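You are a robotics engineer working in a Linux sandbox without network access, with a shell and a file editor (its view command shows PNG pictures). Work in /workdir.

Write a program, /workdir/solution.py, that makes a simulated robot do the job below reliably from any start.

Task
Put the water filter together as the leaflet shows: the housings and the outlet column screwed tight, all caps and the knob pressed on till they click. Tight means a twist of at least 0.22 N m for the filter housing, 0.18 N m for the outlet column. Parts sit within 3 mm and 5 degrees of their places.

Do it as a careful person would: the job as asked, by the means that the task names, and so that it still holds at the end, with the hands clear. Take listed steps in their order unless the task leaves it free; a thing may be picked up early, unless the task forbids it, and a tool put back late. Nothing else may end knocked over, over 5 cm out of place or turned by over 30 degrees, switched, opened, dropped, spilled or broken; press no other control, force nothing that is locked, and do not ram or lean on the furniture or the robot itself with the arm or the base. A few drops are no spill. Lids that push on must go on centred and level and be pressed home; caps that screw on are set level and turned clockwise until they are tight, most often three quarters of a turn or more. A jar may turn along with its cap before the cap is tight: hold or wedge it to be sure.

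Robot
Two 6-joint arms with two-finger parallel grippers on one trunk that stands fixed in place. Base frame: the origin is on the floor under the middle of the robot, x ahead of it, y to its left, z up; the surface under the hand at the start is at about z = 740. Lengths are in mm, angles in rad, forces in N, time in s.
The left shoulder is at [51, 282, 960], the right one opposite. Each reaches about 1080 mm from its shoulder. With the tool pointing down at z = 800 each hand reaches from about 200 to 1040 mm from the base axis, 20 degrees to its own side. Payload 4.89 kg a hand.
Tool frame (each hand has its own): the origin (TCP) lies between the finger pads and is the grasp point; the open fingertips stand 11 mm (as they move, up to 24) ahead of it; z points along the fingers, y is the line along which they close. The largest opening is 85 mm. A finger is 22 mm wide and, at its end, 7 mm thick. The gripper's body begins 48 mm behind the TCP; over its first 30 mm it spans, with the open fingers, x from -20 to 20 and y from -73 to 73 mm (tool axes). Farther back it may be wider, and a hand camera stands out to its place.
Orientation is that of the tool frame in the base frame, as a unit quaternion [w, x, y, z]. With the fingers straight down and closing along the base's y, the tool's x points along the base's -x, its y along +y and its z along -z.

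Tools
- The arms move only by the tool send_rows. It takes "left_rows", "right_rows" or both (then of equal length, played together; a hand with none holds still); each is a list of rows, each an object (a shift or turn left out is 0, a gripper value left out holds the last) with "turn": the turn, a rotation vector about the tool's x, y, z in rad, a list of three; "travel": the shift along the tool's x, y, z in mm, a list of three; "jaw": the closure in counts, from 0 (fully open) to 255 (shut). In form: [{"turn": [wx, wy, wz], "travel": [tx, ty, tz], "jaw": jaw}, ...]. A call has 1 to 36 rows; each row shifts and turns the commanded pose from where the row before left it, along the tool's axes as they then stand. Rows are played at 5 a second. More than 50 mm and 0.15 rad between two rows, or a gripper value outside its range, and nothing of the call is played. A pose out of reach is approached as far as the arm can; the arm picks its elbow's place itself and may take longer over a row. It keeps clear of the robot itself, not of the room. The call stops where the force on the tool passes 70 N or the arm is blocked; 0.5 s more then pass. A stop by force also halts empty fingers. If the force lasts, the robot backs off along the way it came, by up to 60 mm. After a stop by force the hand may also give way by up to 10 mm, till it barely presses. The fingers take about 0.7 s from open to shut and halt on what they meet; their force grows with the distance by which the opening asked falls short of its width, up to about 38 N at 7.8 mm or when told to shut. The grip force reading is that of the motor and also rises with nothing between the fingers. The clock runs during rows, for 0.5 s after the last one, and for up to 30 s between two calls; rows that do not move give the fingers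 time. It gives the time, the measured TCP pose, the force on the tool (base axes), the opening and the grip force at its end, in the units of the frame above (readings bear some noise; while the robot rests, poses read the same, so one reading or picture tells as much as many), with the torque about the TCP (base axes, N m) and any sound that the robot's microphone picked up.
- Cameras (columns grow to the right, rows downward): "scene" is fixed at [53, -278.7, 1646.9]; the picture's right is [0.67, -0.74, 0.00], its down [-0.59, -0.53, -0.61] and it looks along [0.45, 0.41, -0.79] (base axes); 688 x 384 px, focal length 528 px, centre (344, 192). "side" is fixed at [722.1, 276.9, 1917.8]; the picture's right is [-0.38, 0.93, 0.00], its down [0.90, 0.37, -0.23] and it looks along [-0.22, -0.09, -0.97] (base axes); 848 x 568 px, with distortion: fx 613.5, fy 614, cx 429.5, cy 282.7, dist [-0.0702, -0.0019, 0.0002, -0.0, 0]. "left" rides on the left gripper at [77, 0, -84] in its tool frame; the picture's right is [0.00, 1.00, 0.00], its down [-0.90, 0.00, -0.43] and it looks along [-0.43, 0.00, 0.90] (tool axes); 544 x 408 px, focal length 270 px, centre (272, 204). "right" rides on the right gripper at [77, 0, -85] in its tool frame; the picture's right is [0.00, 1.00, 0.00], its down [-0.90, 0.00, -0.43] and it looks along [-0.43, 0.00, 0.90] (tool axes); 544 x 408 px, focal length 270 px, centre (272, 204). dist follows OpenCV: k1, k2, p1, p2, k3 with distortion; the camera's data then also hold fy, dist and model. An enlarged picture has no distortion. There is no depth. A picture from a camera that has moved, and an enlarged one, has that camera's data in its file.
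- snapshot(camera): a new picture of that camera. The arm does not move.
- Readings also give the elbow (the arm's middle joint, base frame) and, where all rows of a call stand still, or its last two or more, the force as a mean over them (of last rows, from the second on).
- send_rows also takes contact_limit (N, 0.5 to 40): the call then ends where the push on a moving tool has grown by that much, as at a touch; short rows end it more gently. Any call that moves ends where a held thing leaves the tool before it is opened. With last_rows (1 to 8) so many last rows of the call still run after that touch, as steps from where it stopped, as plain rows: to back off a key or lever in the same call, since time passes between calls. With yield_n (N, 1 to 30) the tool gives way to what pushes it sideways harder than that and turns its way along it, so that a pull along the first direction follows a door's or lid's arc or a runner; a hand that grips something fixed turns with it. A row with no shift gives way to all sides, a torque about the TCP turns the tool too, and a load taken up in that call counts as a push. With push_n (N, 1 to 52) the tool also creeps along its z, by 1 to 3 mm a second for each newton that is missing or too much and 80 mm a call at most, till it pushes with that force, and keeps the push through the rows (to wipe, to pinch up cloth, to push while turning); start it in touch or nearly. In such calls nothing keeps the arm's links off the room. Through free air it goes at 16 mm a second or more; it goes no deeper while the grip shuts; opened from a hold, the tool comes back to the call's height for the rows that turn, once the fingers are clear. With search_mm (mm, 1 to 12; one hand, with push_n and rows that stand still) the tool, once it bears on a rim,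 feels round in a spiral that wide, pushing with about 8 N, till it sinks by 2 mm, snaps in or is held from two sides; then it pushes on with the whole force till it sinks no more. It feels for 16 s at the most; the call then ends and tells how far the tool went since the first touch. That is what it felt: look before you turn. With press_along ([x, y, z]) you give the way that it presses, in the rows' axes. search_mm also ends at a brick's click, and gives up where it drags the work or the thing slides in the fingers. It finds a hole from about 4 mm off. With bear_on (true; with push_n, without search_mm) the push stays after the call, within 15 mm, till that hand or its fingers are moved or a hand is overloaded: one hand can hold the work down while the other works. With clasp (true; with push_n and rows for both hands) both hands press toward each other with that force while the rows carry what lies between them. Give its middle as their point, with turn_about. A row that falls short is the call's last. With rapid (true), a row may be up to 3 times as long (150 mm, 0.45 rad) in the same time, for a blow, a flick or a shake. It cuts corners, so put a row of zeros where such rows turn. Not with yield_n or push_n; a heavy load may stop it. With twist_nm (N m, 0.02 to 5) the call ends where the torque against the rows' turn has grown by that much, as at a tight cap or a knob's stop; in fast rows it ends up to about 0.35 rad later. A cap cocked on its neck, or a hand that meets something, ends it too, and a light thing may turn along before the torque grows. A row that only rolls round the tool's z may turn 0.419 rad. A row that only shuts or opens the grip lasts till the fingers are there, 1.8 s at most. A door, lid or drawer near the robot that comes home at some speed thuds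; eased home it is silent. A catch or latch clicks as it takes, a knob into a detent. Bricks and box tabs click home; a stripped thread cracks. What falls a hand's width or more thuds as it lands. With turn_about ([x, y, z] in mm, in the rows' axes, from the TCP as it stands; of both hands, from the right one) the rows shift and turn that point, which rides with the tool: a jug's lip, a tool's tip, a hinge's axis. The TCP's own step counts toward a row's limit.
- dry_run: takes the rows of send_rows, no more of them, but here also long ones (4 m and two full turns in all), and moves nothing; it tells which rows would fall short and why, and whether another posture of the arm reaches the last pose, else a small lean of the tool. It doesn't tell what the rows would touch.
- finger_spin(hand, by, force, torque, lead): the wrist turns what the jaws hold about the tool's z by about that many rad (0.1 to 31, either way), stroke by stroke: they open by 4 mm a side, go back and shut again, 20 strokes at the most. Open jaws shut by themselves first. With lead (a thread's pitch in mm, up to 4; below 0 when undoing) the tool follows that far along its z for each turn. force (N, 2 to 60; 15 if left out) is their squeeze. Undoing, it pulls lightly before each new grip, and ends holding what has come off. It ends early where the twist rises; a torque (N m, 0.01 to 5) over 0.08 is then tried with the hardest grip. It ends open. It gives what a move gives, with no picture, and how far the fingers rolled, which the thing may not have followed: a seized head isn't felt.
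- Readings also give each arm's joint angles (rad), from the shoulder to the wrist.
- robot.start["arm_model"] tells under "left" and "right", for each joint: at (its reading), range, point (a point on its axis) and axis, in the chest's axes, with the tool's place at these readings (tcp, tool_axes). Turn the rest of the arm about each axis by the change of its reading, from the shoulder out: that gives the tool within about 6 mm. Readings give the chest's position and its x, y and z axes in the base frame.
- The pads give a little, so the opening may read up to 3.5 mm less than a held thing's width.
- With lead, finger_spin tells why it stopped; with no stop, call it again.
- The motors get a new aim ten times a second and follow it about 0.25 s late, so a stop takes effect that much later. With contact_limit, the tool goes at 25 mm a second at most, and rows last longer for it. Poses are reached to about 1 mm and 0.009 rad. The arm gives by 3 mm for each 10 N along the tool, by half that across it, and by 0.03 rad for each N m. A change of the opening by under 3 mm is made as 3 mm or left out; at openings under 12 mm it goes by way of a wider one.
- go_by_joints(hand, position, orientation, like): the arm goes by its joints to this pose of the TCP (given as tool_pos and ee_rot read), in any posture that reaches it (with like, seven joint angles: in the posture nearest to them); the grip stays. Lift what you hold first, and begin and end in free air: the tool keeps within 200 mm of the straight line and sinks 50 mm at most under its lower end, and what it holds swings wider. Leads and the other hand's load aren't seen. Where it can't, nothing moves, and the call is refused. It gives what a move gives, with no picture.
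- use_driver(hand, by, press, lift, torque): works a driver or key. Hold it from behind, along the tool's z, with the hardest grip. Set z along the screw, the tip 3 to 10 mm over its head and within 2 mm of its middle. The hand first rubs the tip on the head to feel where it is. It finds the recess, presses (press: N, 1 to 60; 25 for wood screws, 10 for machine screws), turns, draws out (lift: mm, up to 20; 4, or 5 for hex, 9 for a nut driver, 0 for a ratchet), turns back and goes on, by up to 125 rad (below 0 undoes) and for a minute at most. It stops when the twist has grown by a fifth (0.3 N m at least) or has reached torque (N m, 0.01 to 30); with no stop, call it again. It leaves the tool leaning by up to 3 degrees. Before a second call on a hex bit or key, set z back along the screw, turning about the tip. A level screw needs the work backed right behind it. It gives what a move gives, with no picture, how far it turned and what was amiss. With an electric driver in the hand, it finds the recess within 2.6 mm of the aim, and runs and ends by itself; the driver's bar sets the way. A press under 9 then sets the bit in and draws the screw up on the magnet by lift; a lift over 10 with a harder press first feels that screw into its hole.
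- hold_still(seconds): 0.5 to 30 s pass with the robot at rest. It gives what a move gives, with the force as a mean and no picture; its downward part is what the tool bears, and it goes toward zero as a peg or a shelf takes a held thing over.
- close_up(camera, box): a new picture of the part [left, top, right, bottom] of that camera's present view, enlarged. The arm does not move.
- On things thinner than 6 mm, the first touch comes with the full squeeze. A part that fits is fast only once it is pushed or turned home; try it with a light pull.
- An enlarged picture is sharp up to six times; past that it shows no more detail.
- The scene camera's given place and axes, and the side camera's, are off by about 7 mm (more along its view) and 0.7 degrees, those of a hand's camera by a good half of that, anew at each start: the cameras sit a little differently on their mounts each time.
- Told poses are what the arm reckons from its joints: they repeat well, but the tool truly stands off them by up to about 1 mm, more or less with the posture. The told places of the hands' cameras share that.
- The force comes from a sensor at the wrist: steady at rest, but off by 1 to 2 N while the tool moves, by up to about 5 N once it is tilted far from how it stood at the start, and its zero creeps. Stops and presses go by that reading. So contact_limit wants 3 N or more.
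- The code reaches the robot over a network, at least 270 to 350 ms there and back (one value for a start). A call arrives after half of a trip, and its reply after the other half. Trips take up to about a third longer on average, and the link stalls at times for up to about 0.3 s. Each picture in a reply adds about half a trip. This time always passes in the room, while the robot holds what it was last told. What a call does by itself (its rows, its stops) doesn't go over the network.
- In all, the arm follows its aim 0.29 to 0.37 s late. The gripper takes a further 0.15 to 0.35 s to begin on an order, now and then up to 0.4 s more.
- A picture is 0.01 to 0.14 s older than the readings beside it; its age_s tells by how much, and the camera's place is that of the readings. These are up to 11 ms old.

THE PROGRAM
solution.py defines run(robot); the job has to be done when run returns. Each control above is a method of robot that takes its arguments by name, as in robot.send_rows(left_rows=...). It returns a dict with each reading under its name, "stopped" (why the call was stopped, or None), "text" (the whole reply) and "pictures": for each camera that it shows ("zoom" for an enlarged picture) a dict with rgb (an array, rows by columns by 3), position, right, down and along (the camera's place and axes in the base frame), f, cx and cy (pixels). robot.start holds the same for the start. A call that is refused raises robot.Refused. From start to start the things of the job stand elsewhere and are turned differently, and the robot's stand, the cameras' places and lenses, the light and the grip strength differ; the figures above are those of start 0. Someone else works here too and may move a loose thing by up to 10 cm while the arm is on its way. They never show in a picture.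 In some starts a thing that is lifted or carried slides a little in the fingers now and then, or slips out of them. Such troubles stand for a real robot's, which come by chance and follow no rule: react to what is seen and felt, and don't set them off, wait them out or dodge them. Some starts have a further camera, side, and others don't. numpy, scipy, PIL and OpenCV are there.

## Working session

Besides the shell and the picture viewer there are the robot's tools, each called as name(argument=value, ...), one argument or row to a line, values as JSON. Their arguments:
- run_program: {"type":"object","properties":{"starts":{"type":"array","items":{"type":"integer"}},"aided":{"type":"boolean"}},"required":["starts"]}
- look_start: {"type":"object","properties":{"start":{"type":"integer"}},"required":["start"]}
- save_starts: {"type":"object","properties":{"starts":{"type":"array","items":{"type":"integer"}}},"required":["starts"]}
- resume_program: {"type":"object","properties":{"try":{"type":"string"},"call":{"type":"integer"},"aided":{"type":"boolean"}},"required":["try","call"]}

Start 0 reads:
clock: 0.0
left_tool_pos: [497.7, 257.9, 1075.5]
left_ee_rot: [0.0, 0.0, 1.0, 0.0]
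left_ft_force: [0.0, 0.0, 0.0]
left_wrist_torque: [0.0, 0.0, 0.0]
left_opening: 85.0
left_grasp_force: 0.1
left_joint angles: [0.063, -0.094, 0.0, 1.833, 1.74, 1.571, 0.063]
left_elbow: [20.0, 416.0, 1382.9]
right_tool_pos: [522.8, -200.1, 1095.5]
right_ee_rot: [0.0, -0.001, 1.0, 0.001]
right_ft_force: [0.0, 0.0, 0.0]
right_wrist_torque: [0.0, 0.0, 0.0]
right_opening: 85.0
right_grasp_force: 0.0
right_joint angles: [0.178, 0.012, 0.0, 1.679, 1.691, 1.569, 0.176]
right_elbow: [64.0, -411.9, 1384.9]
chest position: [-0.0, 0.1, 960.0]
chest axes: [[1.0, 0.0, 0.0], [0.0, 1.0, 0.0], [0.0, 0.0, 1.0]]
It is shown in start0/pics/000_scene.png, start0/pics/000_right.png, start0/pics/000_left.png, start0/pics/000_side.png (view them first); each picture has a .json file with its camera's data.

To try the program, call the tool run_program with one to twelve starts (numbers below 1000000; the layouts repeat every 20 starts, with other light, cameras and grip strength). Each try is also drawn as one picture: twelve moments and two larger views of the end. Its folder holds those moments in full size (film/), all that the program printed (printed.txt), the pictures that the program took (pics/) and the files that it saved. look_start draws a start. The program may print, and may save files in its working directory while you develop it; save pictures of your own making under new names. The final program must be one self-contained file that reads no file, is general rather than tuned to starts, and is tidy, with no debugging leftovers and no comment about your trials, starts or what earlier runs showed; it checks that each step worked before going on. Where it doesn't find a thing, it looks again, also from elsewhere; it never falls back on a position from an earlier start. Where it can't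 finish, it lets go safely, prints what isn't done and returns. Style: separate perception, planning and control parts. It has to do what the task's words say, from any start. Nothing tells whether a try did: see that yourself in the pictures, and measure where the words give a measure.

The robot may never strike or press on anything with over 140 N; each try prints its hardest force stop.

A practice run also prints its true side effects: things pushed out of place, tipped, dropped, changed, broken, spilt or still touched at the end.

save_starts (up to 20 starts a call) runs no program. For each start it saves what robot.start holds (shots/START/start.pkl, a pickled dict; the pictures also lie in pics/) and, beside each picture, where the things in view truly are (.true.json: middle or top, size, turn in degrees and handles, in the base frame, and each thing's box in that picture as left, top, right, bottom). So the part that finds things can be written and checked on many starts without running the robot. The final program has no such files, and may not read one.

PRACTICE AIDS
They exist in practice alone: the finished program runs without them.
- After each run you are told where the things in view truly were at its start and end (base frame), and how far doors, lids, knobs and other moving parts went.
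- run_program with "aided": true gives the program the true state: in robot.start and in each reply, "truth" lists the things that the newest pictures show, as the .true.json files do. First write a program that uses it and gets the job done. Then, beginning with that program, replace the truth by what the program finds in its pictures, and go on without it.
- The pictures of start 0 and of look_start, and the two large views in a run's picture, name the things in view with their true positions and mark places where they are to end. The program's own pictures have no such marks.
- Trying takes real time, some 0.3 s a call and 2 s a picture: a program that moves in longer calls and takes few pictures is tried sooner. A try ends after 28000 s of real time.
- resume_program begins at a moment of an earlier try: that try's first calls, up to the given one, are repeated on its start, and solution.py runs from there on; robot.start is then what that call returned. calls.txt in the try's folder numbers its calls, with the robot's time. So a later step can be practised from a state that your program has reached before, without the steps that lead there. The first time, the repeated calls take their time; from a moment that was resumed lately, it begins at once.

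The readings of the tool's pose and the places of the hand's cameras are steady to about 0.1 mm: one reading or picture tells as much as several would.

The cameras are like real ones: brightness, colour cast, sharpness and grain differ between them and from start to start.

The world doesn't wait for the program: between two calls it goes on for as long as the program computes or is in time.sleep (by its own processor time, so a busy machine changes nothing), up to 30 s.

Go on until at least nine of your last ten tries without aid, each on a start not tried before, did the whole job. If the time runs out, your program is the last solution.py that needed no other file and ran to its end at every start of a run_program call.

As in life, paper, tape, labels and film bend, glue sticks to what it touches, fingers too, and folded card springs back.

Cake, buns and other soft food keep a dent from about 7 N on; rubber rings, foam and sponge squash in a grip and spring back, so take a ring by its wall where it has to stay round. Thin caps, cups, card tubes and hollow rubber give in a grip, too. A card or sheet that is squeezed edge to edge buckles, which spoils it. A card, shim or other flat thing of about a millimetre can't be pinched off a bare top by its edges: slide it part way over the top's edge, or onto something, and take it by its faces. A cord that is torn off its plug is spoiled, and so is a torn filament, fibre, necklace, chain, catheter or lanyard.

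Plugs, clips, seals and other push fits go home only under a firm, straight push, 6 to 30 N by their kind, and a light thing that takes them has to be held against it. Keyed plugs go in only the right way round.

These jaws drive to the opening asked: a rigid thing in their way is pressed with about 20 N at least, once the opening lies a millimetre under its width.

```bash
cd /workdir && ls -laR . | head -100 && for f in start0/pics/*.json; do echo $f; cat $f; echo; done; nproc; free -g; python3 -c "import sys, numpy, scipy, cv2, PIL; print(sys.version, numpy.__version__, scipy.__version__, cv2.__version__, PIL.__version__)"
```

```text
.:
total 16
drwxr-xr-x  4 agent agent 4096 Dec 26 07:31 .
drwxr-xr-x 22 root  root  4096 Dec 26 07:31 ..
drwxr-xr-x  2 agent agent 4096 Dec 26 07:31 pics
drwxr-xr-x  3 agent agent 4096 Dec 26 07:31 start0

./pics:
total 8
drwxr-xr-x 2 agent agent 4096 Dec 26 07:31 .
drwxr-xr-x 4 agent agent 4096 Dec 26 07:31 ..

./start0:
total 12
drwxr-xr-x 3 agent agent 4096 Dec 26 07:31 .
drwxr-xr-x 4 agent agent 4096 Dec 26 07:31 ..
drwxr-xr-x 2 agent agent 4096 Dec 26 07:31 pics

./start0/pics:
total 1724
drwxr-xr-x 2 agent agent   4096 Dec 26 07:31 .
drwxr-xr-x 3 agent agent   4096 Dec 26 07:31 ..
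-rw-r--r-- 1 agent agent    195 Jan  1  1970 000_left.json
-rw-r--r-- 1 agent agent 339035 Jan  1  1970 000_left.png
-rw-r--r-- 1 agent agent    191 Jan  1  1970 000_right.json
-rw-r--r-- 1 agent agent 329596 Jan  1  1970 000_right.png
-rw-r--r-- 1 agent agent    196 Jan  1  1970 000_scene.json
-rw-r--r-- 1 agent agent 419679 Jan  1  1970 000_scene.png
-rw-r--r-- 1 agent agent    273 Jan  1  1970 000_side.json
-rw-r--r-- 1 agent agent 645561 Jan  1  1970 000_side.png
start0/pics/000_left.json
{"position": [420.3, 258.6, 1159.5], "right": [-0.0004, 1.0, -0.0007], "down": [0.9018, 0.0007, 0.4322], "along": [0.4322, -0.0005, -0.9018], "f": 270.5, "cx": 272.0, "cy": 204.0, "age_s": 0.042}
start0/pics/000_right.json
{"position": [445.8, -199.9, 1180.6], "right": [-0.0018, 1.0, 0.0015], "down": [0.902, 0.0011, 0.4317], "along": [0.4317, 0.002, -0.902], "f": 270.5, "cx": 272.0, "cy": 204.0, "age_s": 0.038}
start0/pics/000_scene.json
{"position": [53.0, -278.7, 1646.9], "right": [0.6714, -0.7411, 0.0], "down": [-0.5871, -0.5319, -0.6102], "along": [0.4522, 0.4097, -0.7922], "f": 527.5, "cx": 344.0, "cy": 192.0, "age_s": 0.101}
start0/pics/000_side.json
{"position": [722.1, 276.9, 1917.8], "right": [-0.3774, 0.9261, 0.0], "down": [0.9002, 0.3668, -0.2348], "along": [-0.2174, -0.0886, -0.9721], "f": 613.5, "cx": 429.5, "cy": 282.7, "fy": 614.0, "dist": [-0.0702, -0.0019, 0.0002, -0.0, 0], "model": "radial", "age_s": 0.102}
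2
               total        used        free      shared  buff/cache   available
Mem:               3           0           3           0           0           3
Swap:              0           0           0
3.13.15 (main, Aug  5 2026, 12:25:43) [GCC 15.3.0] 2.3.5 1.16.1 4.12.0 12.3.0
```

View /workdir/start0/pics/000_scene.png

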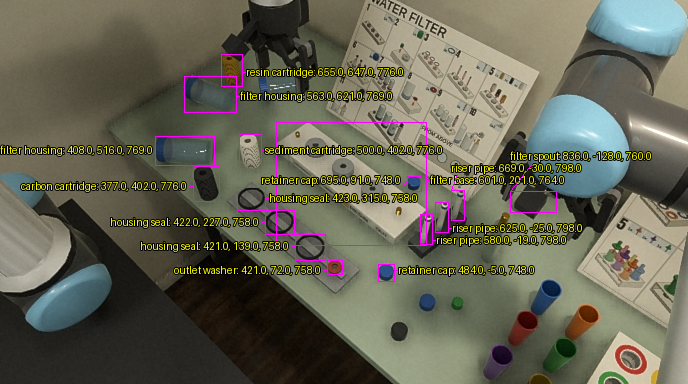

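View /workdir/start0/pics/000_right.png

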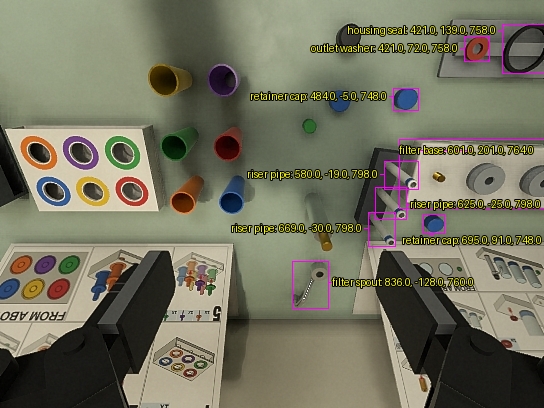

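View /workdir/start0/pics/000_left.png

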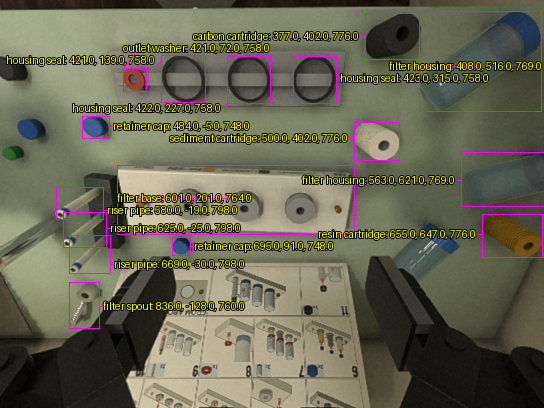

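View /workdir/start0/pics/000_side.png

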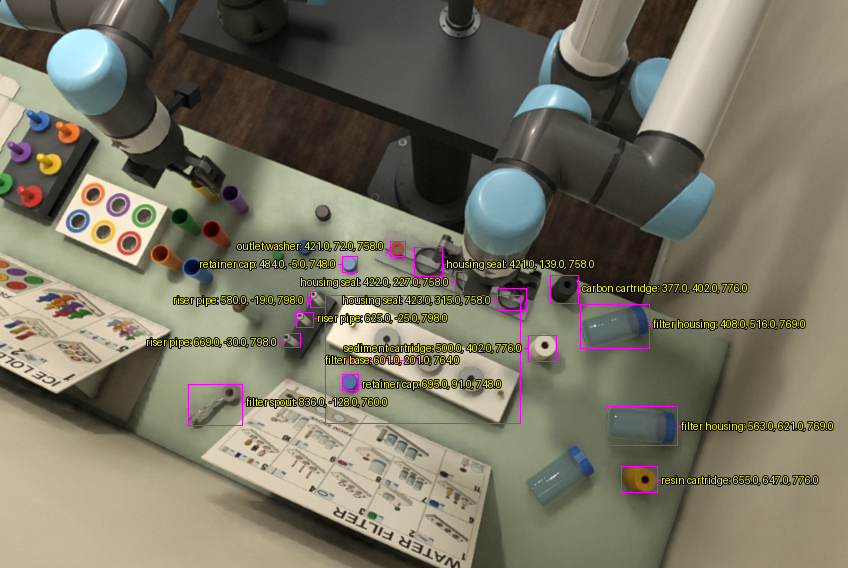

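save_starts(
  starts=[0,1,2,3,4,5,6,7,8,9,10,11,12,13,14,15,16,17,18,19],
)

```text
shots/0: start.pkl, pics/000_scene.true.json, pics/000_right.true.json, pics/000_left.true.json, pics/000_side.true.json
shots/1: start.pkl, pics/000_scene.true.json, pics/000_right.true.json, pics/000_left.true.json, pics/000_side.true.json
shots/2: start.pkl, pics/000_scene.true.json, pics/000_right.true.json, pics/000_left.true.json, pics/000_side.true.json
shots/3: start.pkl, pics/000_scene.true.json, pics/000_right.true.json, pics/000_left.true.json, pics/000_side.true.json
shots/4: start.pkl, pics/000_scene.true.json, pics/000_right.true.json, pics/000_left.true.json, pics/000_side.true.json
shots/5: start.pkl, pics/000_scene.true.json, pics/000_right.true.json, pics/000_left.true.json, pics/000_side.true.json
shots/6: start.pkl, pics/000_scene.true.json, pics/000_right.true.json, pics/000_left.true.json, pics/000_side.true.json
shots/7: start.pkl, pics/000_scene.true.json, pics/000_right.true.json, pics/000_left.true.json, pics/000_side.true.json
shots/8: start.pkl, pics/000_scene.true.json, pics/000_right.true.json, pics/000_left.true.json, pics/000_side.true.json
shots/9: start.pkl, pics/000_scene.true.json, pics/000_right.true.json, pics/000_left.true.json, pics/000_side.true.json
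shots/10: start.pkl, pics/000_scene.true.json, pics/000_right.true.json, pics/000_left.true.json, pics/000_side.true.json
shots/11: start.pkl, pics/000_scene.true.json, pics/000_right.true.json, pics/000_left.true.json, pics/000_side.true.json
shots/12: start.pkl, pics/000_scene.true.json, pics/000_right.true.json, pics/000_left.true.json, pics/000_side.true.json
shots/13: start.pkl, pics/000_scene.true.json, pics/000_right.true.json, pics/000_left.true.json, pics/000_side.true.json
shots/14: start.pkl, pics/000_scene.true.json, pics/000_right.true.json, pics/000_left.true.json, pics/000_side.true.json
shots/15: start.pkl, pics/000_scene.true.json, pics/000_right.true.json, pics/000_left.true.json, pics/000_side.true.json
shots/16: start.pkl, pics/000_scene.true.json, pics/000_right.true.json, pics/000_left.true.json, pics/000_side.true.json
shots/17: start.pkl, pics/000_scene.true.json, pics/000_right.true.json, pics/000_left.true.json, pics/000_side.true.json
shots/18: start.pkl, pics/000_scene.true.json, pics/000_right.true.json, pics/000_left.true.json, pics/000_side.true.json
shots/19: start.pkl, pics/000_scene.true.json, pics/000_right.true.json, pics/000_left.true.json, pics/000_side.true.json
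```

```bash
cd /workdir && ls -R shots | head -40; cat shots/0/pics/*scene.true.json; echo; python3 -c "
import pickle
d=pickle.load(open('shots/0/start.pkl','rb'))
for k,v in d.items():
    if k=='pictures': print(k,{c:list(p.keys()) for c,p in v.items()})
    else: print(k,v)
"
```

```text
shots:
0
1
10
11
12
13
14
15
16
17
18
19
2
3
4
5
6
7
8
9

shots/0:
pics
start.pkl

shots/0/pics:
000_left.json
000_left.png
000_left.true.json
000_right.json
000_right.png
000_right.true.json
000_scene.json
000_scene.png
000_scene.true.json
000_side.json
000_side.png
000_side.true.json

{"time_s": 0.0, "things": [{"name": "filter base", "centre": [601.0, 201.0, 764.0], "size": [360.0, 100.0, 49.0], "yaw": -93.0, "tilt": 0, "foot_top_z": [740.0, 789.0], "box": [276, 122, 426, 245]}, {"name": "housing seal", "centre": [423.0, 315.0, 758.0], "size": [57.0, 57.0, 5.0], "yaw": -91.0, "tilt": 0, "foot_top_z": [756.0, 761.0], "box": [237, 187, 265, 210]}, {"name": "riser pipe", "centre": [580.0, -19.0, 798.0], "size": [12.0, 12.0, 100.0], "yaw": -97.0, "tilt": 0, "foot_top_z": [748.0, 848.0], "box": [420, 214, 432, 244]}, {"name": "sediment cartridge", "centre": [500.0, 402.0, 776.0], "size": [40.0, 40.0, 72.0], "yaw": -151.0, "tilt": 0, "foot_top_z": [740.0, 812.0], "box": [239, 134, 261, 169]}, {"name": "housing seal", "centre": [422.0, 227.0, 758.0], "size": [57.0, 57.0, 5.0], "yaw": -91.0, "tilt": 0, "foot_top_z": [756.0, 761.0], "box": [265, 210, 294, 234]}, {"name": "riser pipe", "centre": [625.0, -25.0, 798.0], "size": [12.0, 12.0, 100.0], "yaw": -97.0, "tilt": 0, "foot_top_z": [748.0, 848.0], "box": [435, 202, 448, 232]}, {"name": "carbon cartridge", "centre": [377.0, 402.0, 776.0], "size": [40.0, 40.0, 72.0], "yaw": -26.0, "tilt": 0, "foot_top_z": [740.0, 812.0], "box": [193, 166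, 219, 201]}, {"name": "housing seal", "centre": [421.0, 139.0, 758.0], "size": [57.0, 57.0, 5.0], "yaw": -91.0, "tilt": 0, "foot_top_z": [756.0, 761.0], "box": [295, 234, 325, 260]}, {"name": "riser pipe", "centre": [669.0, -30.0, 798.0], "size": [12.0, 12.0, 100.0], "yaw": -97.0, "tilt": 0, "foot_top_z": [748.0, 848.0], "box": [451, 190, 464, 220]}, {"name": "resin cartridge", "centre": [655.0, 647.0, 776.0], "size": [40.0, 40.0, 72.0], "yaw": 54.0, "tilt": 0, "foot_top_z": [740.0, 812.0], "box": [221, 54, 242, 86]}, {"name": "outlet washer", "centre": [421.0, 72.0, 758.0], "size": [28.0, 27.0, 5.0], "yaw": -91.0, "tilt": 0, "foot_top_z": [756.0, 761.0], "box": [327, 260, 342, 274]}, {"name": "filter spout", "centre": [836.0, -128.0, 760.0], "size": [32.0, 110.0, 40.0], "yaw": 60.0, "tilt": 0, "foot_top_z": [740.0, 780.0], "box": [510, 191, 556, 212]}, {"name": "retainer cap", "centre": [695.0, 91.0, 748.0], "size": [29.0, 28.0, 16.0], "yaw": -136.0, "tilt": 0, "foot_top_z": [740.0, 756.0], "box": [407, 176, 421, 191]}, {"name": "filter housing", "centre": [408.0, 516.0, 769.0], "size": [58.0, 58.0, 114.0], "yaw": -53.0, "tilt": 90, "foot_top_z": [739.0, 798.0], "box": [155, 136, 214, 165]}, {"name": "retainer cap", "centre": [484.0, -5.0, 748.0], "size": [29.0, 28.0, 16.0], "yaw": 131.0, "tilt": 0, "foot_top_z": [740.0, 756.0], "box": [378, 264, 394, 281]}, {"name": "filter housing", "centre": [563.0, 621.0, 769.0], "size": [58.0, 58.0, 114.0], "yaw": -74.0, "tilt": 90, "foot_top_z": [739.0, 798.0], "box": [184, 76, 236, 112]}]}
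stopped None
text clock: 0.0
left_tool_pos: [497.7, 257.9, 1075.5]
left_ee_rot: [0.0, 0.0, 1.0, 0.0]
left_ft_force: [0.0, 0.0, 0.0]
left_wrist_torque: [0.0, 0.0, 0.0]
left_opening: 85.0
left_grasp_force: 0.1
left_joint angles: [0.063, -0.094, 0.0, 1.833, 1.74, 1.571, 0.063]
left_elbow: [20.0, 416.0, 1382.9]
right_tool_pos: [522.8, -200.1, 1095.5]
right_ee_rot: [0.0, -0.001, 1.0, 0.001]
right_ft_force: [0.0, 0.0, 0.0]
right_wrist_torque: [0.0, 0.0, 0.0]
right_opening: 85.0
right_grasp_force: 0.0
right_joint angles: [0.178, 0.012, 0.0, 1.679, 1.691, 1.569, 0.176]
right_elbow: [64.0, -411.9, 1384.9]
chest position: [-0.0, 0.1, 960.0]
chest axes: [[1.0, 0.0, 0.0], [0.0, 1.0, 0.0], [0.0, 0.0, 1.0]]
clock 0.0
left_tool_pos [497.7, 257.9, 1075.5]
left_ee_rot [0.0, 0.0, 1.0, 0.0]
left_ft_force [0.0, 0.0, 0.0]
left_wrist_torque [0.0, 0.0, 0.0]
left_opening 85.0
left_grasp_force 0.1
left_joint angles [0.063, -0.094, 0.0, 1.833, 1.74, 1.571, 0.063]
left_elbow [20.0, 416.0, 1382.9]
right_tool_pos [522.8, -200.1, 1095.5]
right_ee_rot [0.0, -0.001, 1.0, 0.001]
right_ft_force [0.0, 0.0, 0.0]
right_wrist_torque [0.0, 0.0, 0.0]
right_opening 85.0
right_grasp_force 0.0
right_joint angles [0.178, 0.012, 0.0, 1.679, 1.691, 1.569, 0.176]
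right_elbow [64.0, -411.9, 1384.9]
chest position [-0.0, 0.1, 960.0]
chest axes [[1.0, 0.0, 0.0], [0.0, 1.0, 0.0], [0.0, 0.0, 1.0]]
pictures {'scene': ['position', 'right', 'down', 'along', 'f', 'cx', 'cy', 'age_s', 'rgb'], 'right': ['position', 'right', 'down', 'along', 'f', 'cx', 'cy', 'age_s', 'rgb'], 'left': ['position', 'right', 'down', 'along', 'f', 'cx', 'cy', 'age_s', 'rgb'], 'side': ['position', 'right', 'down', 'along', 'f', 'cx', 'cy', 'fy', 'dist', 'model', 'age_s', 'rgb']}
arm_model {'left': {'at': [0.06318, -0.09355, 0.0, 1.8326, 1.7394, 1.57045, 0.06301], 'range': [[-2.96706, 2.96706], [-1.65806, 1.95477], [0.0, 0.0], [0.03491, 2.86234], [-1.15192, 4.76475], [-2.96706, 2.96706], [-3.05433, 3.05433]], 'point': [[60.0, 420.0, 0.0], [51.3, 282.3, 0.0], [51.3, 282.3, 0.0], [19.9, 415.5, 423.1], [405.6, 391.1, 357.5], [397.6, 264.4, 357.5], [497.4, 258.0, 257.5]], 'axis': [[0.0, 0.0, -1.0], [0.0631, 0.998, 0.0], [0.0, 0.0, 0.0], [0.0631, 0.998, 0.0], [-0.0631, -0.998, 0.0], [0.998, -0.0631, 0.0003], [-0.0003, 0.0004, 1.0]], 'slides': [False, False, False, False, False, False, False], 'tcp': [497.5, 258.0, 115.5], 'tool_axes': [[-1.0, 0.0002, -0.0003], [0.0002, 1.0, -0.0004], [0.0003, -0.0004, -1.0]]}, 'right': {'at': [0.1782, 0.01292, 0.0, 1.67936, 1.69192, 1.56905, 0.17663], 'range': [[-2.96706, 2.96706], [-1.65806, 1.95477], [0.0, 0.0], [0.03491, 2.86234], [-1.15192, 4.76475], [-2.96706, 2.96706], [-3.05433, 3.05433]], 'point': [[60.0, -420.0, 0.0], [35.6, -284.2, 0.0], [35.6, -284.2, 0.0], [64.2, -412.1, 425.0], [447.1, -343.2, 377.4], [424.6, -218.2, 377.4], [523.0, -200.3, 277.4]], 'axis': [[0.0, 0.0, 1.0], [-0.1772, 0.9842, 0.0], [0.0, 0.0, 0.0], [-0.1772, 0.9842, 0.0], [0.1772, -0.9842, 0.0], [-0.9842, -0.1772, 0.0004], [-0.0008, 0.0017, -1.0]], 'slides':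 [False, False, False, False, False, False, False], 'tcp': [522.9, -200.1, 135.3], 'tool_axes': [[-1.0, -0.0015, 0.0008], [-0.0015, 1.0, 0.0017], [-0.0008, 0.0017, -1.0]]}}
```

```bash
cd /workdir && cat > truth.py <<'E'
import json,glob,sys
def things(s):
    T={}
    for f in glob.glob(f'shots/{s}/pics/*.true.json'):
        for t in json.load(open(f))['things']:
            T[(t['name'],tuple(t.get('centre',t.get('top',[]))))]=t
    return [T[k] for k in sorted(T)]
if __name__=='__main__':
    for s in sys.argv[1:]:
        print('start',s)
        for t in things(s):
            print('  ',t['name'],t.get('centre'),t['size'],t['yaw'],t['tilt'],t['foot_top_z'],{k:v for k,v in t.items() if k not in('name','centre','size','yaw','tilt','foot_top_z','box')} or '')
E
python3 truth.py 0 1 2; python3 - <<'E'
import sys
sys.path.insert(0,'/workdir')
from truth import things
import collections,os
for s in range(20):
    T=things(s)
    b=[t for t in T if t['name']=='filter base']
    print(s,len(T),os.path.exists(f'/workdir/shots/{s}/pics/000_side.png'),b[0]['centre'],b[0]['yaw'],b[0]['size'],b[0]['foot_top_z'])
print(collections.Counter(t['name'] for s in range(20) for t in things(s)))
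E
```

```text
start 0
   carbon cartridge [377.0, 402.0, 776.0] [40.0, 40.0, 72.0] -26.0 0 [740.0, 812.0] 
   filter base [601.0, 201.0, 764.0] [360.0, 100.0, 49.0] -93.0 0 [740.0, 789.0] 
   filter housing [408.0, 516.0, 769.0] [58.0, 58.0, 114.0] -53.0 90 [739.0, 798.0] 
   filter housing [563.0, 621.0, 769.0] [58.0, 58.0, 114.0] -74.0 90 [739.0, 798.0] 
   filter spout [836.0, -128.0, 760.0] [32.0, 110.0, 40.0] 60.0 0 [740.0, 780.0] 
   housing seal [421.0, 139.0, 758.0] [57.0, 57.0, 5.0] -91.0 0 [756.0, 761.0] 
   housing seal [422.0, 227.0, 758.0] [57.0, 57.0, 5.0] -91.0 0 [756.0, 761.0] 
   housing seal [423.0, 315.0, 758.0] [57.0, 57.0, 5.0] -91.0 0 [756.0, 761.0] 
   outlet washer [421.0, 72.0, 758.0] [28.0, 27.0, 5.0] -91.0 0 [756.0, 761.0] 
   resin cartridge [655.0, 647.0, 776.0] [40.0, 40.0, 72.0] 54.0 0 [740.0, 812.0] 
   retainer cap [484.0, -5.0, 748.0] [29.0, 28.0, 16.0] 131.0 0 [740.0, 756.0] 
   retainer cap [695.0, 91.0, 748.0] [29.0, 28.0, 16.0] -136.0 0 [740.0, 756.0] 
   riser pipe [580.0, -19.0, 798.0] [12.0, 12.0, 100.0] -97.0 0 [748.0, 848.0] 
   riser pipe [625.0, -25.0, 798.0] [12.0, 12.0, 100.0] -97.0 0 [748.0, 848.0] 
   riser pipe [669.0, -30.0, 798.0] [12.0, 12.0, 100.0] -97.0 0 [748.0, 848.0] 
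   sediment cartridge [500.0, 402.0, 776.0] [40.0, 40.0, 72.0] -151.0 0 [740.0, 812.0] 
start 1
   carbon cartridge [662.0, 631.0, 776.0] [40.0, 40.0, 72.0] 62.0 0 [740.0, 812.0] 
   filter base [582.0, 200.0, 764.0] [360.0, 100.0, 49.0] -86.0 0 [740.0, 789.0] 
   filter housing [422.0, 430.0, 769.0] [58.0, 58.0, 114.0] 13.0 90 [739.0, 798.0] 
   filter housing [539.0, 482.0, 769.0] [58.0, 58.0, 114.0] 102.0 90 [739.0, 798.0] 
   filter spout [526.0, -95.0, 760.0] [32.0, 110.0, 40.0] -86.0 0 [740.0, 780.0] 
   housing seal [400.0, 90.0, 758.0] [57.0, 57.0, 5.0] -103.0 0 [756.0, 761.0] 
   housing seal [420.0, 175.0, 758.0] [57.0, 57.0, 5.0] -103.0 0 [756.0, 761.0] 
   housing seal [440.0, 261.0, 758.0] [57.0, 57.0, 5.0] -103.0 0 [756.0, 761.0] 
   outlet washer [384.0, 24.0, 758.0] [28.0, 27.0, 5.0] -103.0 0 [756.0, 761.0] 
   resin cartridge [470.0, 656.0, 776.0] [40.0, 40.0, 72.0] -80.0 0 [740.0, 812.0] 
   retainer cap [648.0, -226.0, 748.0] [29.0, 28.0, 16.0] 49.0 0 [740.0, 756.0] 
   retainer cap [764.0, -119.0, 748.0] [29.0, 28.0, 16.0] 106.0 0 [740.0, 756.0] 
   riser pipe [526.0, -22.0, 798.0] [12.0, 12.0, 100.0] -100.0 0 [748.0, 848.0] 
   riser pipe [571.0, -29.0, 798.0] [12.0, 12.0, 100.0] -100.0 0 [748.0, 848.0] 
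   riser pipe [615.0, -36.0, 798.0] [12.0, 12.0, 100.0] -100.0 0 [748.0, 848.0] 
   sediment cartridge [324.0, 415.0, 776.0] [40.0, 40.0, 72.0] -108.0 0 [740.0, 812.0] 
start 2
   carbon cartridge [381.0, 299.0, 776.0] [40.0, 40.0, 72.0] -51.0 0 [740.0, 812.0] 
   filter base [613.0, 153.0, 764.0] [360.0, 100.0, 49.0] 81.0 0 [740.0, 789.0] 
   filter housing [408.0, 561.0, 769.0] [58.0, 58.0, 114.0] -9.0 90 [739.0, 798.0] 
   filter housing [452.0, 423.0, 769.0] [58.0, 58.0, 114.0] -54.0 90 [739.0, 798.0] 
   filter spout [646.0, -202.0, 760.0] [32.0, 110.0, 40.0] -99.0 0 [740.0, 780.0] 
   housing seal [468.0, 88.0, 758.0] [57.0, 57.0, 5.0] -91.0 0 [756.0, 761.0] 
   housing seal [470.0, 176.0, 758.0] [57.0, 57.0, 5.0] -91.0 0 [756.0, 761.0] 
   housing seal [471.0, 264.0, 758.0] [57.0, 57.0, 5.0] -91.0 0 [756.0, 761.0] 
   outlet washer [467.0, 21.0, 758.0] [28.0, 27.0, 5.0] -91.0 0 [756.0, 761.0] 
   resin cartridge [708.0, 441.0, 776.0] [40.0, 40.0, 72.0] 7.0 0 [740.0, 812.0] 
   retainer cap [394.0, -167.0, 748.0] [29.0, 28.0, 16.0] 125.0 0 [740.0, 756.0] 
   retainer cap [461.0, -49.0, 748.0] [29.0, 28.0, 16.0] -71.0 0 [740.0, 756.0] 
   riser pipe [542.0, -101.0, 798.0] [12.0, 12.0, 100.0] -79.0 0 [748.0, 848.0] 
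   riser pipe [586.0, -92.0, 798.0] [12.0, 12.0, 100.0] -79.0 0 [748.0, 848.0] 
   riser pipe [630.0, -84.0, 798.0] [12.0, 12.0, 100.0] -79.0 0 [748.0, 848.0] 
   sediment cartridge [390.0, 210.0, 776.0] [40.0, 40.0, 72.0] 65.0 0 [740.0, 812.0] 
0 16 True [601.0, 201.0, 764.0] -93.0 [360.0, 100.0, 49.0] [740.0, 789.0]
1 16 True [582.0, 200.0, 764.0] -86.0 [360.0, 100.0, 49.0] [740.0, 789.0]
2 16 True [613.0, 153.0, 764.0] 81.0 [360.0, 100.0, 49.0] [740.0, 789.0]
3 16 True [600.0, 159.0, 764.0] -83.0 [360.0, 100.0, 49.0] [740.0, 789.0]
4 16 True [493.0, 197.0, 764.0] -89.0 [360.0, 100.0, 49.0] [740.0, 789.0]
5 16 True [517.0, 57.0, 764.0] -95.0 [360.0, 100.0, 49.0] [740.0, 789.0]
6 16 True [516.0, 246.0, 764.0] -90.0 [360.0, 100.0, 49.0] [740.0, 789.0]
7 16 True [450.0, 237.0, 764.0] -82.0 [360.0, 100.0, 49.0] [740.0, 789.0]
8 16 True [553.0, 139.0, 764.0] -91.0 [360.0, 100.0, 49.0] [740.0, 789.0]
9 16 True [598.0, 265.0, 764.0] -89.0 [360.0, 100.0, 49.0] [740.0, 789.0]
10 16 True [526.0, 249.0, 764.0] -99.0 [360.0, 100.0, 49.0] [740.0, 789.0]
11 16 True [449.0, 197.0, 764.0] 91.0 [360.0, 100.0, 49.0] [740.0, 789.0]
12 16 True [595.0, 281.0, 764.0] -96.0 [360.0, 100.0, 49.0] [740.0, 789.0]
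13 16 True [462.0, 242.0, 764.0] -80.0 [360.0, 100.0, 49.0] [740.0, 789.0]
14 16 True [436.0, 108.0, 764.0] -90.0 [360.0, 100.0, 49.0] [740.0, 789.0]
15 16 True [521.0, 164.0, 764.0] -89.0 [360.0, 100.0, 49.0] [740.0, 789.0]
16 16 True [622.0, 203.0, 764.0] -101.0 [360.0, 100.0, 49.0] [740.0, 789.0]
17 16 True [464.0, 168.0, 764.0] -87.0 [360.0, 100.0, 49.0] [740.0, 789.0]
18 16 True [597.0, 94.0, 764.0] -88.0 [360.0, 100.0, 49.0] [740.0, 789.0]
19 16 True [538.0, 196.0, 764.0] -85.0 [360.0, 100.0, 49.0] [740.0, 789.0]
Counter({'housing seal': 60, 'riser pipe': 60, 'filter housing': 40, 'retainer cap': 40, 'carbon cartridge': 20, 'filter base': 20, 'filter spout': 20, 'outlet washer': 20, 'resin cartridge': 20, 'sediment cartridge': 20})
```

```bash
cd /workdir && python3 - <<'E'
from PIL import Image
ims=[Image.open(f'shots/{s}/pics/000_side.png') for s in range(1,5)]
W,H=848,568
o=Image.new('RGB',(W*2,H*2))
for i,im in enumerate(ims): o.paste(im,((i%2)*W,(i//2)*H))
o.save('pics/m.png')
E
```

```text
(no output)
```

View /workdir/pics/m.png

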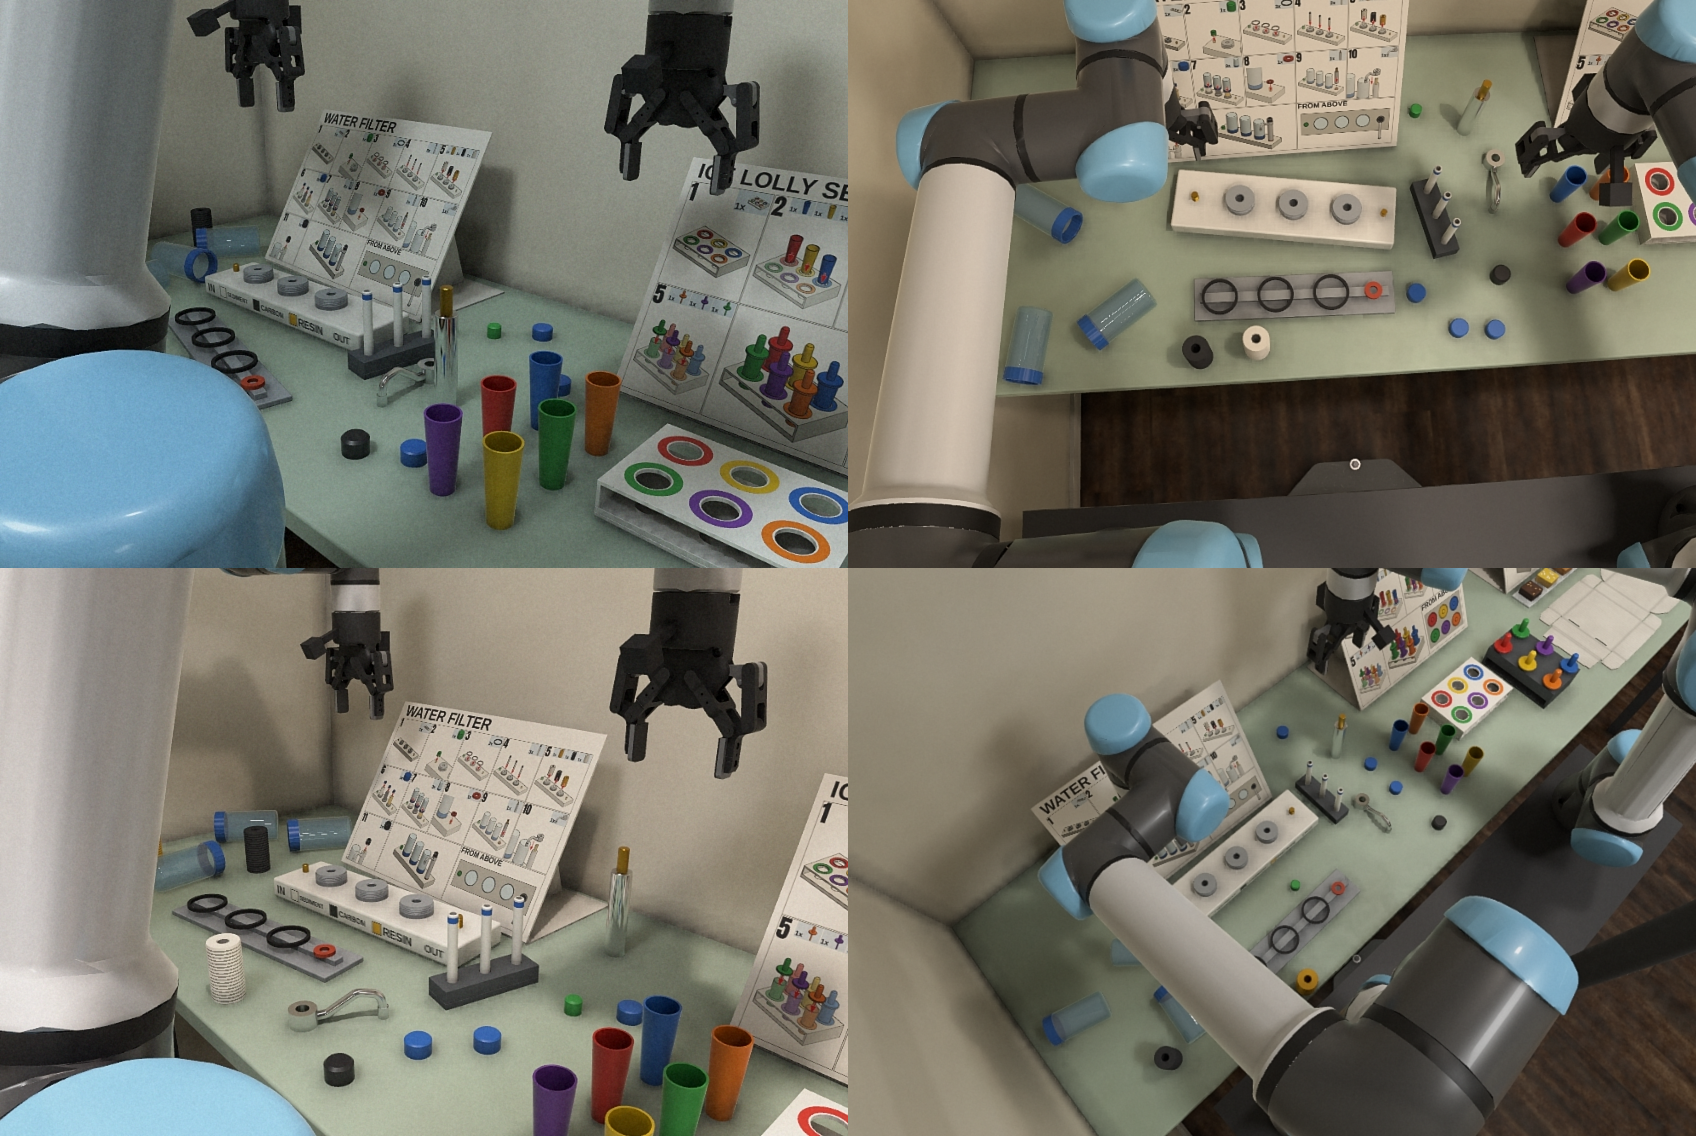

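```bash
cd /workdir && mkdir -p dev && cat > dev/mini.py <<'E'
import numpy as np, math, time, pickle
from scipy.spatial.transform import Rotation as Rot
from PIL import Image
def q2R(q): return Rot.from_quat([q[1],q[2],q[3],q[0]]).as_matrix()
DOWN=np.diag([-1.,1,-1])
def Rz(a): return Rot.from_rotvec([0,0,a]).as_matrix()
def Ry(a): return Rot.from_rotvec([0,a,0]).as_matrix()
def Rx(a): return Rot.from_rotvec([a,0,0]).as_matrix()
class Bot:
    def __init__(s,robot):
        s.r=robot; s.last=robot.start
    def pose(s,h): return np.array(s.last[h+'_tool_pos'],float), q2R(s.last[h+'_ee_rot'])
    def rows(s,p0,R0,p1,R1,step=45,ang=0.14,n=None):
        rv=Rot.from_matrix(R0.T@R1).as_rotvec()
        n=n or max(1,int(math.ceil(max(np.linalg.norm(p1-p0)/step,np.linalg.norm(rv)/ang))))
        out=[];R=R0
        for i in range(n):
            out.append({'travel':(R.T@(p1-p0)/n).tolist(),'turn':(rv/n).tolist()})
            R=R@Rot.from_rotvec(rv/n).as_matrix()
        return out
    def move(s,h,p,R=None,step=45,jaw=None,**kw):
        p0,R0=s.pose(h)
        rows=s.rows(p0,R0,np.array(p,float),R0 if R is None else R,step)
        if jaw is not None: rows[0]['jaw']=jaw
        while rows:
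            s.last=s.r.send_rows(**{h+'_rows':rows[:36]},**kw); rows=rows[36:]
        return s.last
E
cat dev/mini.py > solution.py; cat >> solution.py <<'E'
def run(robot):
    b=Bot(robot)
    r=b.move('left',[600,200,1080],Ry(-0.45)@DOWN)
    print(r['text']); print(r.keys(), r['pictures'].keys())
    r=robot.snapshot(camera='left'); print(r['text']); print(r.keys())
    r=robot.close_up(camera='left',box=[130,50,410,260]); print(r['text']); print({k:v for k,v in r['pictures']['zoom'].items() if k!='rgb'}, r['pictures']['zoom']['rgb'].shape)
    r=robot.close_up(camera='scene',box=[330,0,550,190]); print(r['text'])
E
```

```text
(no output)
```

run_program(
  starts=[0],
  aided=true,
)

```text
start 0: the program ran to its end; ended at 4 s after 4 calls; force stops 0; side effects: none; picture: runs/002_start0/film.png
truly, at the start (base frame, mm): filter base middle [601.0, 201.0, 764.0], turned -93.0 degrees; housing seal middle [423.0, 315.0, 758.0], turned -91.0 degrees; riser pipe middle [580.0, -19.0, 798.0], turned -97.0 degrees; sediment cartridge middle [500.0, 402.0, 776.0], turned -151.0 degrees; housing seal middle [422.0, 227.0, 758.0], turned -91.0 degrees; riser pipe middle [625.0, -25.0, 798.0], turned -97.0 degrees; carbon cartridge middle [377.0, 402.0, 776.0], turned -26.0 degrees; housing seal middle [421.0, 139.0, 758.0], turned -91.0 degrees; riser pipe middle [669.0, -30.0, 798.0], turned -97.0 degrees; resin cartridge middle [655.0, 647.0, 776.0], turned 54.0 degrees; outlet washer middle [421.0, 72.0, 758.0], turned -91.0 degrees; filter spout middle [836.0, -128.0, 760.0], turned 60.0 degrees; retainer cap middle [695.0, 91.0, 748.0], turned -136.0 degrees; filter housing middle [408.0, 516.0, 769.0], turned -53.0 degrees;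 retainer cap middle [484.0, -5.0, 748.0], turned 131.0 degrees; filter housing middle [563.0, 621.0, 769.0], turned -74.0 degrees
truly, at the end (base frame, mm): filter base middle [601.0, 201.0, 764.0], turned -93.0 degrees; housing seal middle [423.0, 315.0, 758.0], turned -91.0 degrees; riser pipe middle [580.0, -19.0, 798.0], turned -97.0 degrees; sediment cartridge middle [500.0, 402.0, 776.0], turned -151.0 degrees; housing seal middle [422.0, 227.0, 758.0], turned -91.0 degrees; riser pipe middle [625.0, -25.0, 798.0], turned -97.0 degrees; carbon cartridge middle [377.0, 402.0, 776.0], turned -26.0 degrees; housing seal middle [421.0, 139.0, 758.0], turned -91.0 degrees; riser pipe middle [669.0, -30.0, 798.0], turned -97.0 degrees; resin cartridge middle [655.0, 647.0, 776.0], turned 54.0 degrees; outlet washer middle [421.0, 72.0, 758.0], turned -91.0 degrees; filter spout middle [836.0, -128.0, 760.0], turned 60.0 degrees; retainer cap middle [695.0, 91.0, 748.0], turned -136.0 degrees; filter housing middle [408.0, 516.0, 769.0], turned -53.0 degrees; retainer cap middle [484.0, -5.0, 748.0], turned 131.0 degrees; filter housing middle [563.0, 621.0, 769.0], turned -74.0 degrees
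clock: 1.7
left_tool_pos: [599.4, 200.1, 1080.7]
left_ee_rot: [0.222, -0.002, 0.975, 0.0]
left_ft_force: [-0.6, 0.6, 0.8]
left_wrist_torque: [-0.07, -0.02, -0.02]
left_opening: 85.0
left_grasp_force: 0.0
left_joint angles: [0.188, 0.017, 0.0, 1.888, 2.347, 1.651, 0.173]
left_elbow: [65.9, 411.9, 1385.0]
right_tool_pos: [522.6, -200.1, 1095.5]
right_ee_rot: [0.0, -0.001, 1.0, 0.001]
right_ft_force: [0.0, 0.0, 0.0]
right_wrist_torque: [0.0, 0.0, 0.0]
right_opening: 85.0
right_grasp_force: 0.1
right_joint angles: [0.178, 0.012, 0.0, 1.679, 1.691, 1.569, 0.176]
right_elbow: [64.0, -411.9, 1384.9]
left joints allow a turn about the tool's z of: [3.142, -2.793]
chest position: [-0.1, 0.1, 960.0]
chest axes: [[1.0, 0.0, 0.0001], [0.0, 1.0, 0.0], [-0.0001, 0.0, 1.0]]
dict_keys(['stopped', 'text', 'clock', 'left_tool_pos', 'left_ee_rot', 'left_ft_force', 'left_wrist_torque', 'left_opening', 'left_grasp_force', 'left_joint angles', 'left_elbow', 'right_tool_pos', 'right_ee_rot', 'right_ft_force', 'right_wrist_torque', 'right_opening', 'right_grasp_force', 'right_joint angles', 'right_elbow', "left joints allow a turn about the tool's z of", 'chest position', 'chest axes', 'truth', 'pictures']) dict_keys([])
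taken
dict_keys(['stopped', 'text', 'taken', 'truth', 'pictures'])
1.94 times; it has an f, cx and cy of its own
{'position': array([ 493.4,  200.6, 1122.4]), 'right': array([-0.0014,  1.    , -0.0035]), 'down': array([0.6239, 0.0035, 0.7815]), 'along': array([ 0.7815, -0.0011, -0.6239]), 'f': 525.5, 'cx': 275.9, 'cy': 299.2, 'age_s': 0.015} (408, 544, 3)
2.02 times; it has an f, cx and cy of its own
```

```bash
cd /workdir && ls -R runs/002_start0; cat runs/002_start0/calls.txt
```

```text
runs/002_start0:
calls.txt
film
film.png
pics
printed.txt
solution.py

runs/002_start0/film:
00_0s.png
01_0s.png
02_0s.png
03_0s.png
04_0s.png
05_0s.png
06_4s.png
07_4s.png
08_4s.png
09_4s.png
10_4s.png
11_4s.png

runs/002_start0/pics:
000_left.json
000_left.png
000_right.json
000_right.png
000_scene.json
000_scene.png
000_side.json
000_side.png
002_left.json
002_left.png
003_zoom.json
003_zoom.png
004_zoom.json
004_zoom.png
1 1.7 s send_rows
2 2.0 s snapshot
3 2.5 s close_up
4 3.1 s close_up
```

View /workdir/runs/002_start0/pics/003_zoom.png

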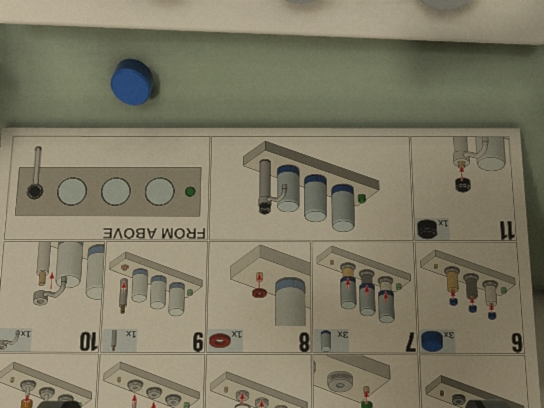

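```bash
cd /workdir && cat dev/mini.py > solution.py; cat >> solution.py <<'E'
def run(robot):
    b=Bot(robot)
    r=b.move('left',[640,205,1010],Ry(-0.75)@DOWN)
    r=robot.snapshot(camera='left')
    for j in range(4):
        for i in range(4):
            robot.close_up(camera='left',box=[100+i*88,20+j*66,188+i*88,86+j*66])
E
```

```text
(no output)
```

run_program(
  starts=[0],
)

```text
start 0: the program ran to its end; ended at 11 s after 18 calls; force stops 0; side effects: none; picture: runs/003_start0/film.png
truly, at the start (base frame, mm): filter base middle [601.0, 201.0, 764.0], turned -93.0 degrees; housing seal middle [423.0, 315.0, 758.0], turned -91.0 degrees; riser pipe middle [580.0, -19.0, 798.0], turned -97.0 degrees; sediment cartridge middle [500.0, 402.0, 776.0], turned -151.0 degrees; housing seal middle [422.0, 227.0, 758.0], turned -91.0 degrees; riser pipe middle [625.0, -25.0, 798.0], turned -97.0 degrees; carbon cartridge middle [377.0, 402.0, 776.0], turned -26.0 degrees; housing seal middle [421.0, 139.0, 758.0], turned -91.0 degrees; riser pipe middle [669.0, -30.0, 798.0], turned -97.0 degrees; resin cartridge middle [655.0, 647.0, 776.0], turned 54.0 degrees; outlet washer middle [421.0, 72.0, 758.0], turned -91.0 degrees; filter spout middle [836.0, -128.0, 760.0], turned 60.0 degrees; retainer cap middle [695.0, 91.0, 748.0], turned -136.0 degrees; filter housing middle [408.0, 516.0, 769.0], turned -53.0 degrees; retainer cap middle [484.0, -5.0, 748.0], turned 131.0 degrees; filter housing middle [563.0, 621.0, 769.0], turned -74.0 degrees
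truly, at the end (base frame, mm): filter base middle [601.0, 201.0, 764.0], turned -93.0 degrees; housing seal middle [423.0, 315.0, 758.0], turned -91.0 degrees; riser pipe middle [580.0, -19.0, 798.0], turned -97.0 degrees; sediment cartridge middle [500.0, 402.0, 776.0], turned -151.0 degrees; housing seal middle [422.0, 227.0, 758.0], turned -91.0 degrees; riser pipe middle [625.0, -25.0, 798.0], turned -97.0 degrees; carbon cartridge middle [377.0, 402.0, 776.0], turned -26.0 degrees; housing seal middle [421.0, 139.0, 758.0], turned -91.0 degrees; riser pipe middle [669.0, -30.0, 798.0], turned -97.0 degrees; resin cartridge middle [655.0, 647.0, 776.0], turned 54.0 degrees; outlet washer middle [421.0, 72.0, 758.0], turned -91.0 degrees; filter spout middle [836.0, -128.0, 760.0], turned 60.0 degrees; retainer cap middle [695.0, 91.0, 748.0], turned -136.0 degrees; filter housing middle [408.0, 516.0, 769.0], turned -53.0 degrees; retainer cap middle [484.0, -5.0, 748.0], turned 131.0 degrees; filter housing middle [563.0, 621.0, 769.0], turned -74.0 degrees
```

```bash
cd /workdir && python3 - <<'E'
from PIL import Image, ImageOps
import glob
fs=sorted(glob.glob('runs/003_start0/pics/*zoom.png'))
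o=Image.new('RGB',(544*4,408*4))
for k,f in enumerate(fs): o.paste(Image.open(f),((k%4)*544,(k//4)*408))
o=ImageOps.autocontrast(o.rotate(180),cutoff=0.5,preserve_tone=True)
o.save('pics/leaflet.png')
o.crop((150,150,2050,1500)).save('pics/m.png')
E
```

```text
(no output)
```

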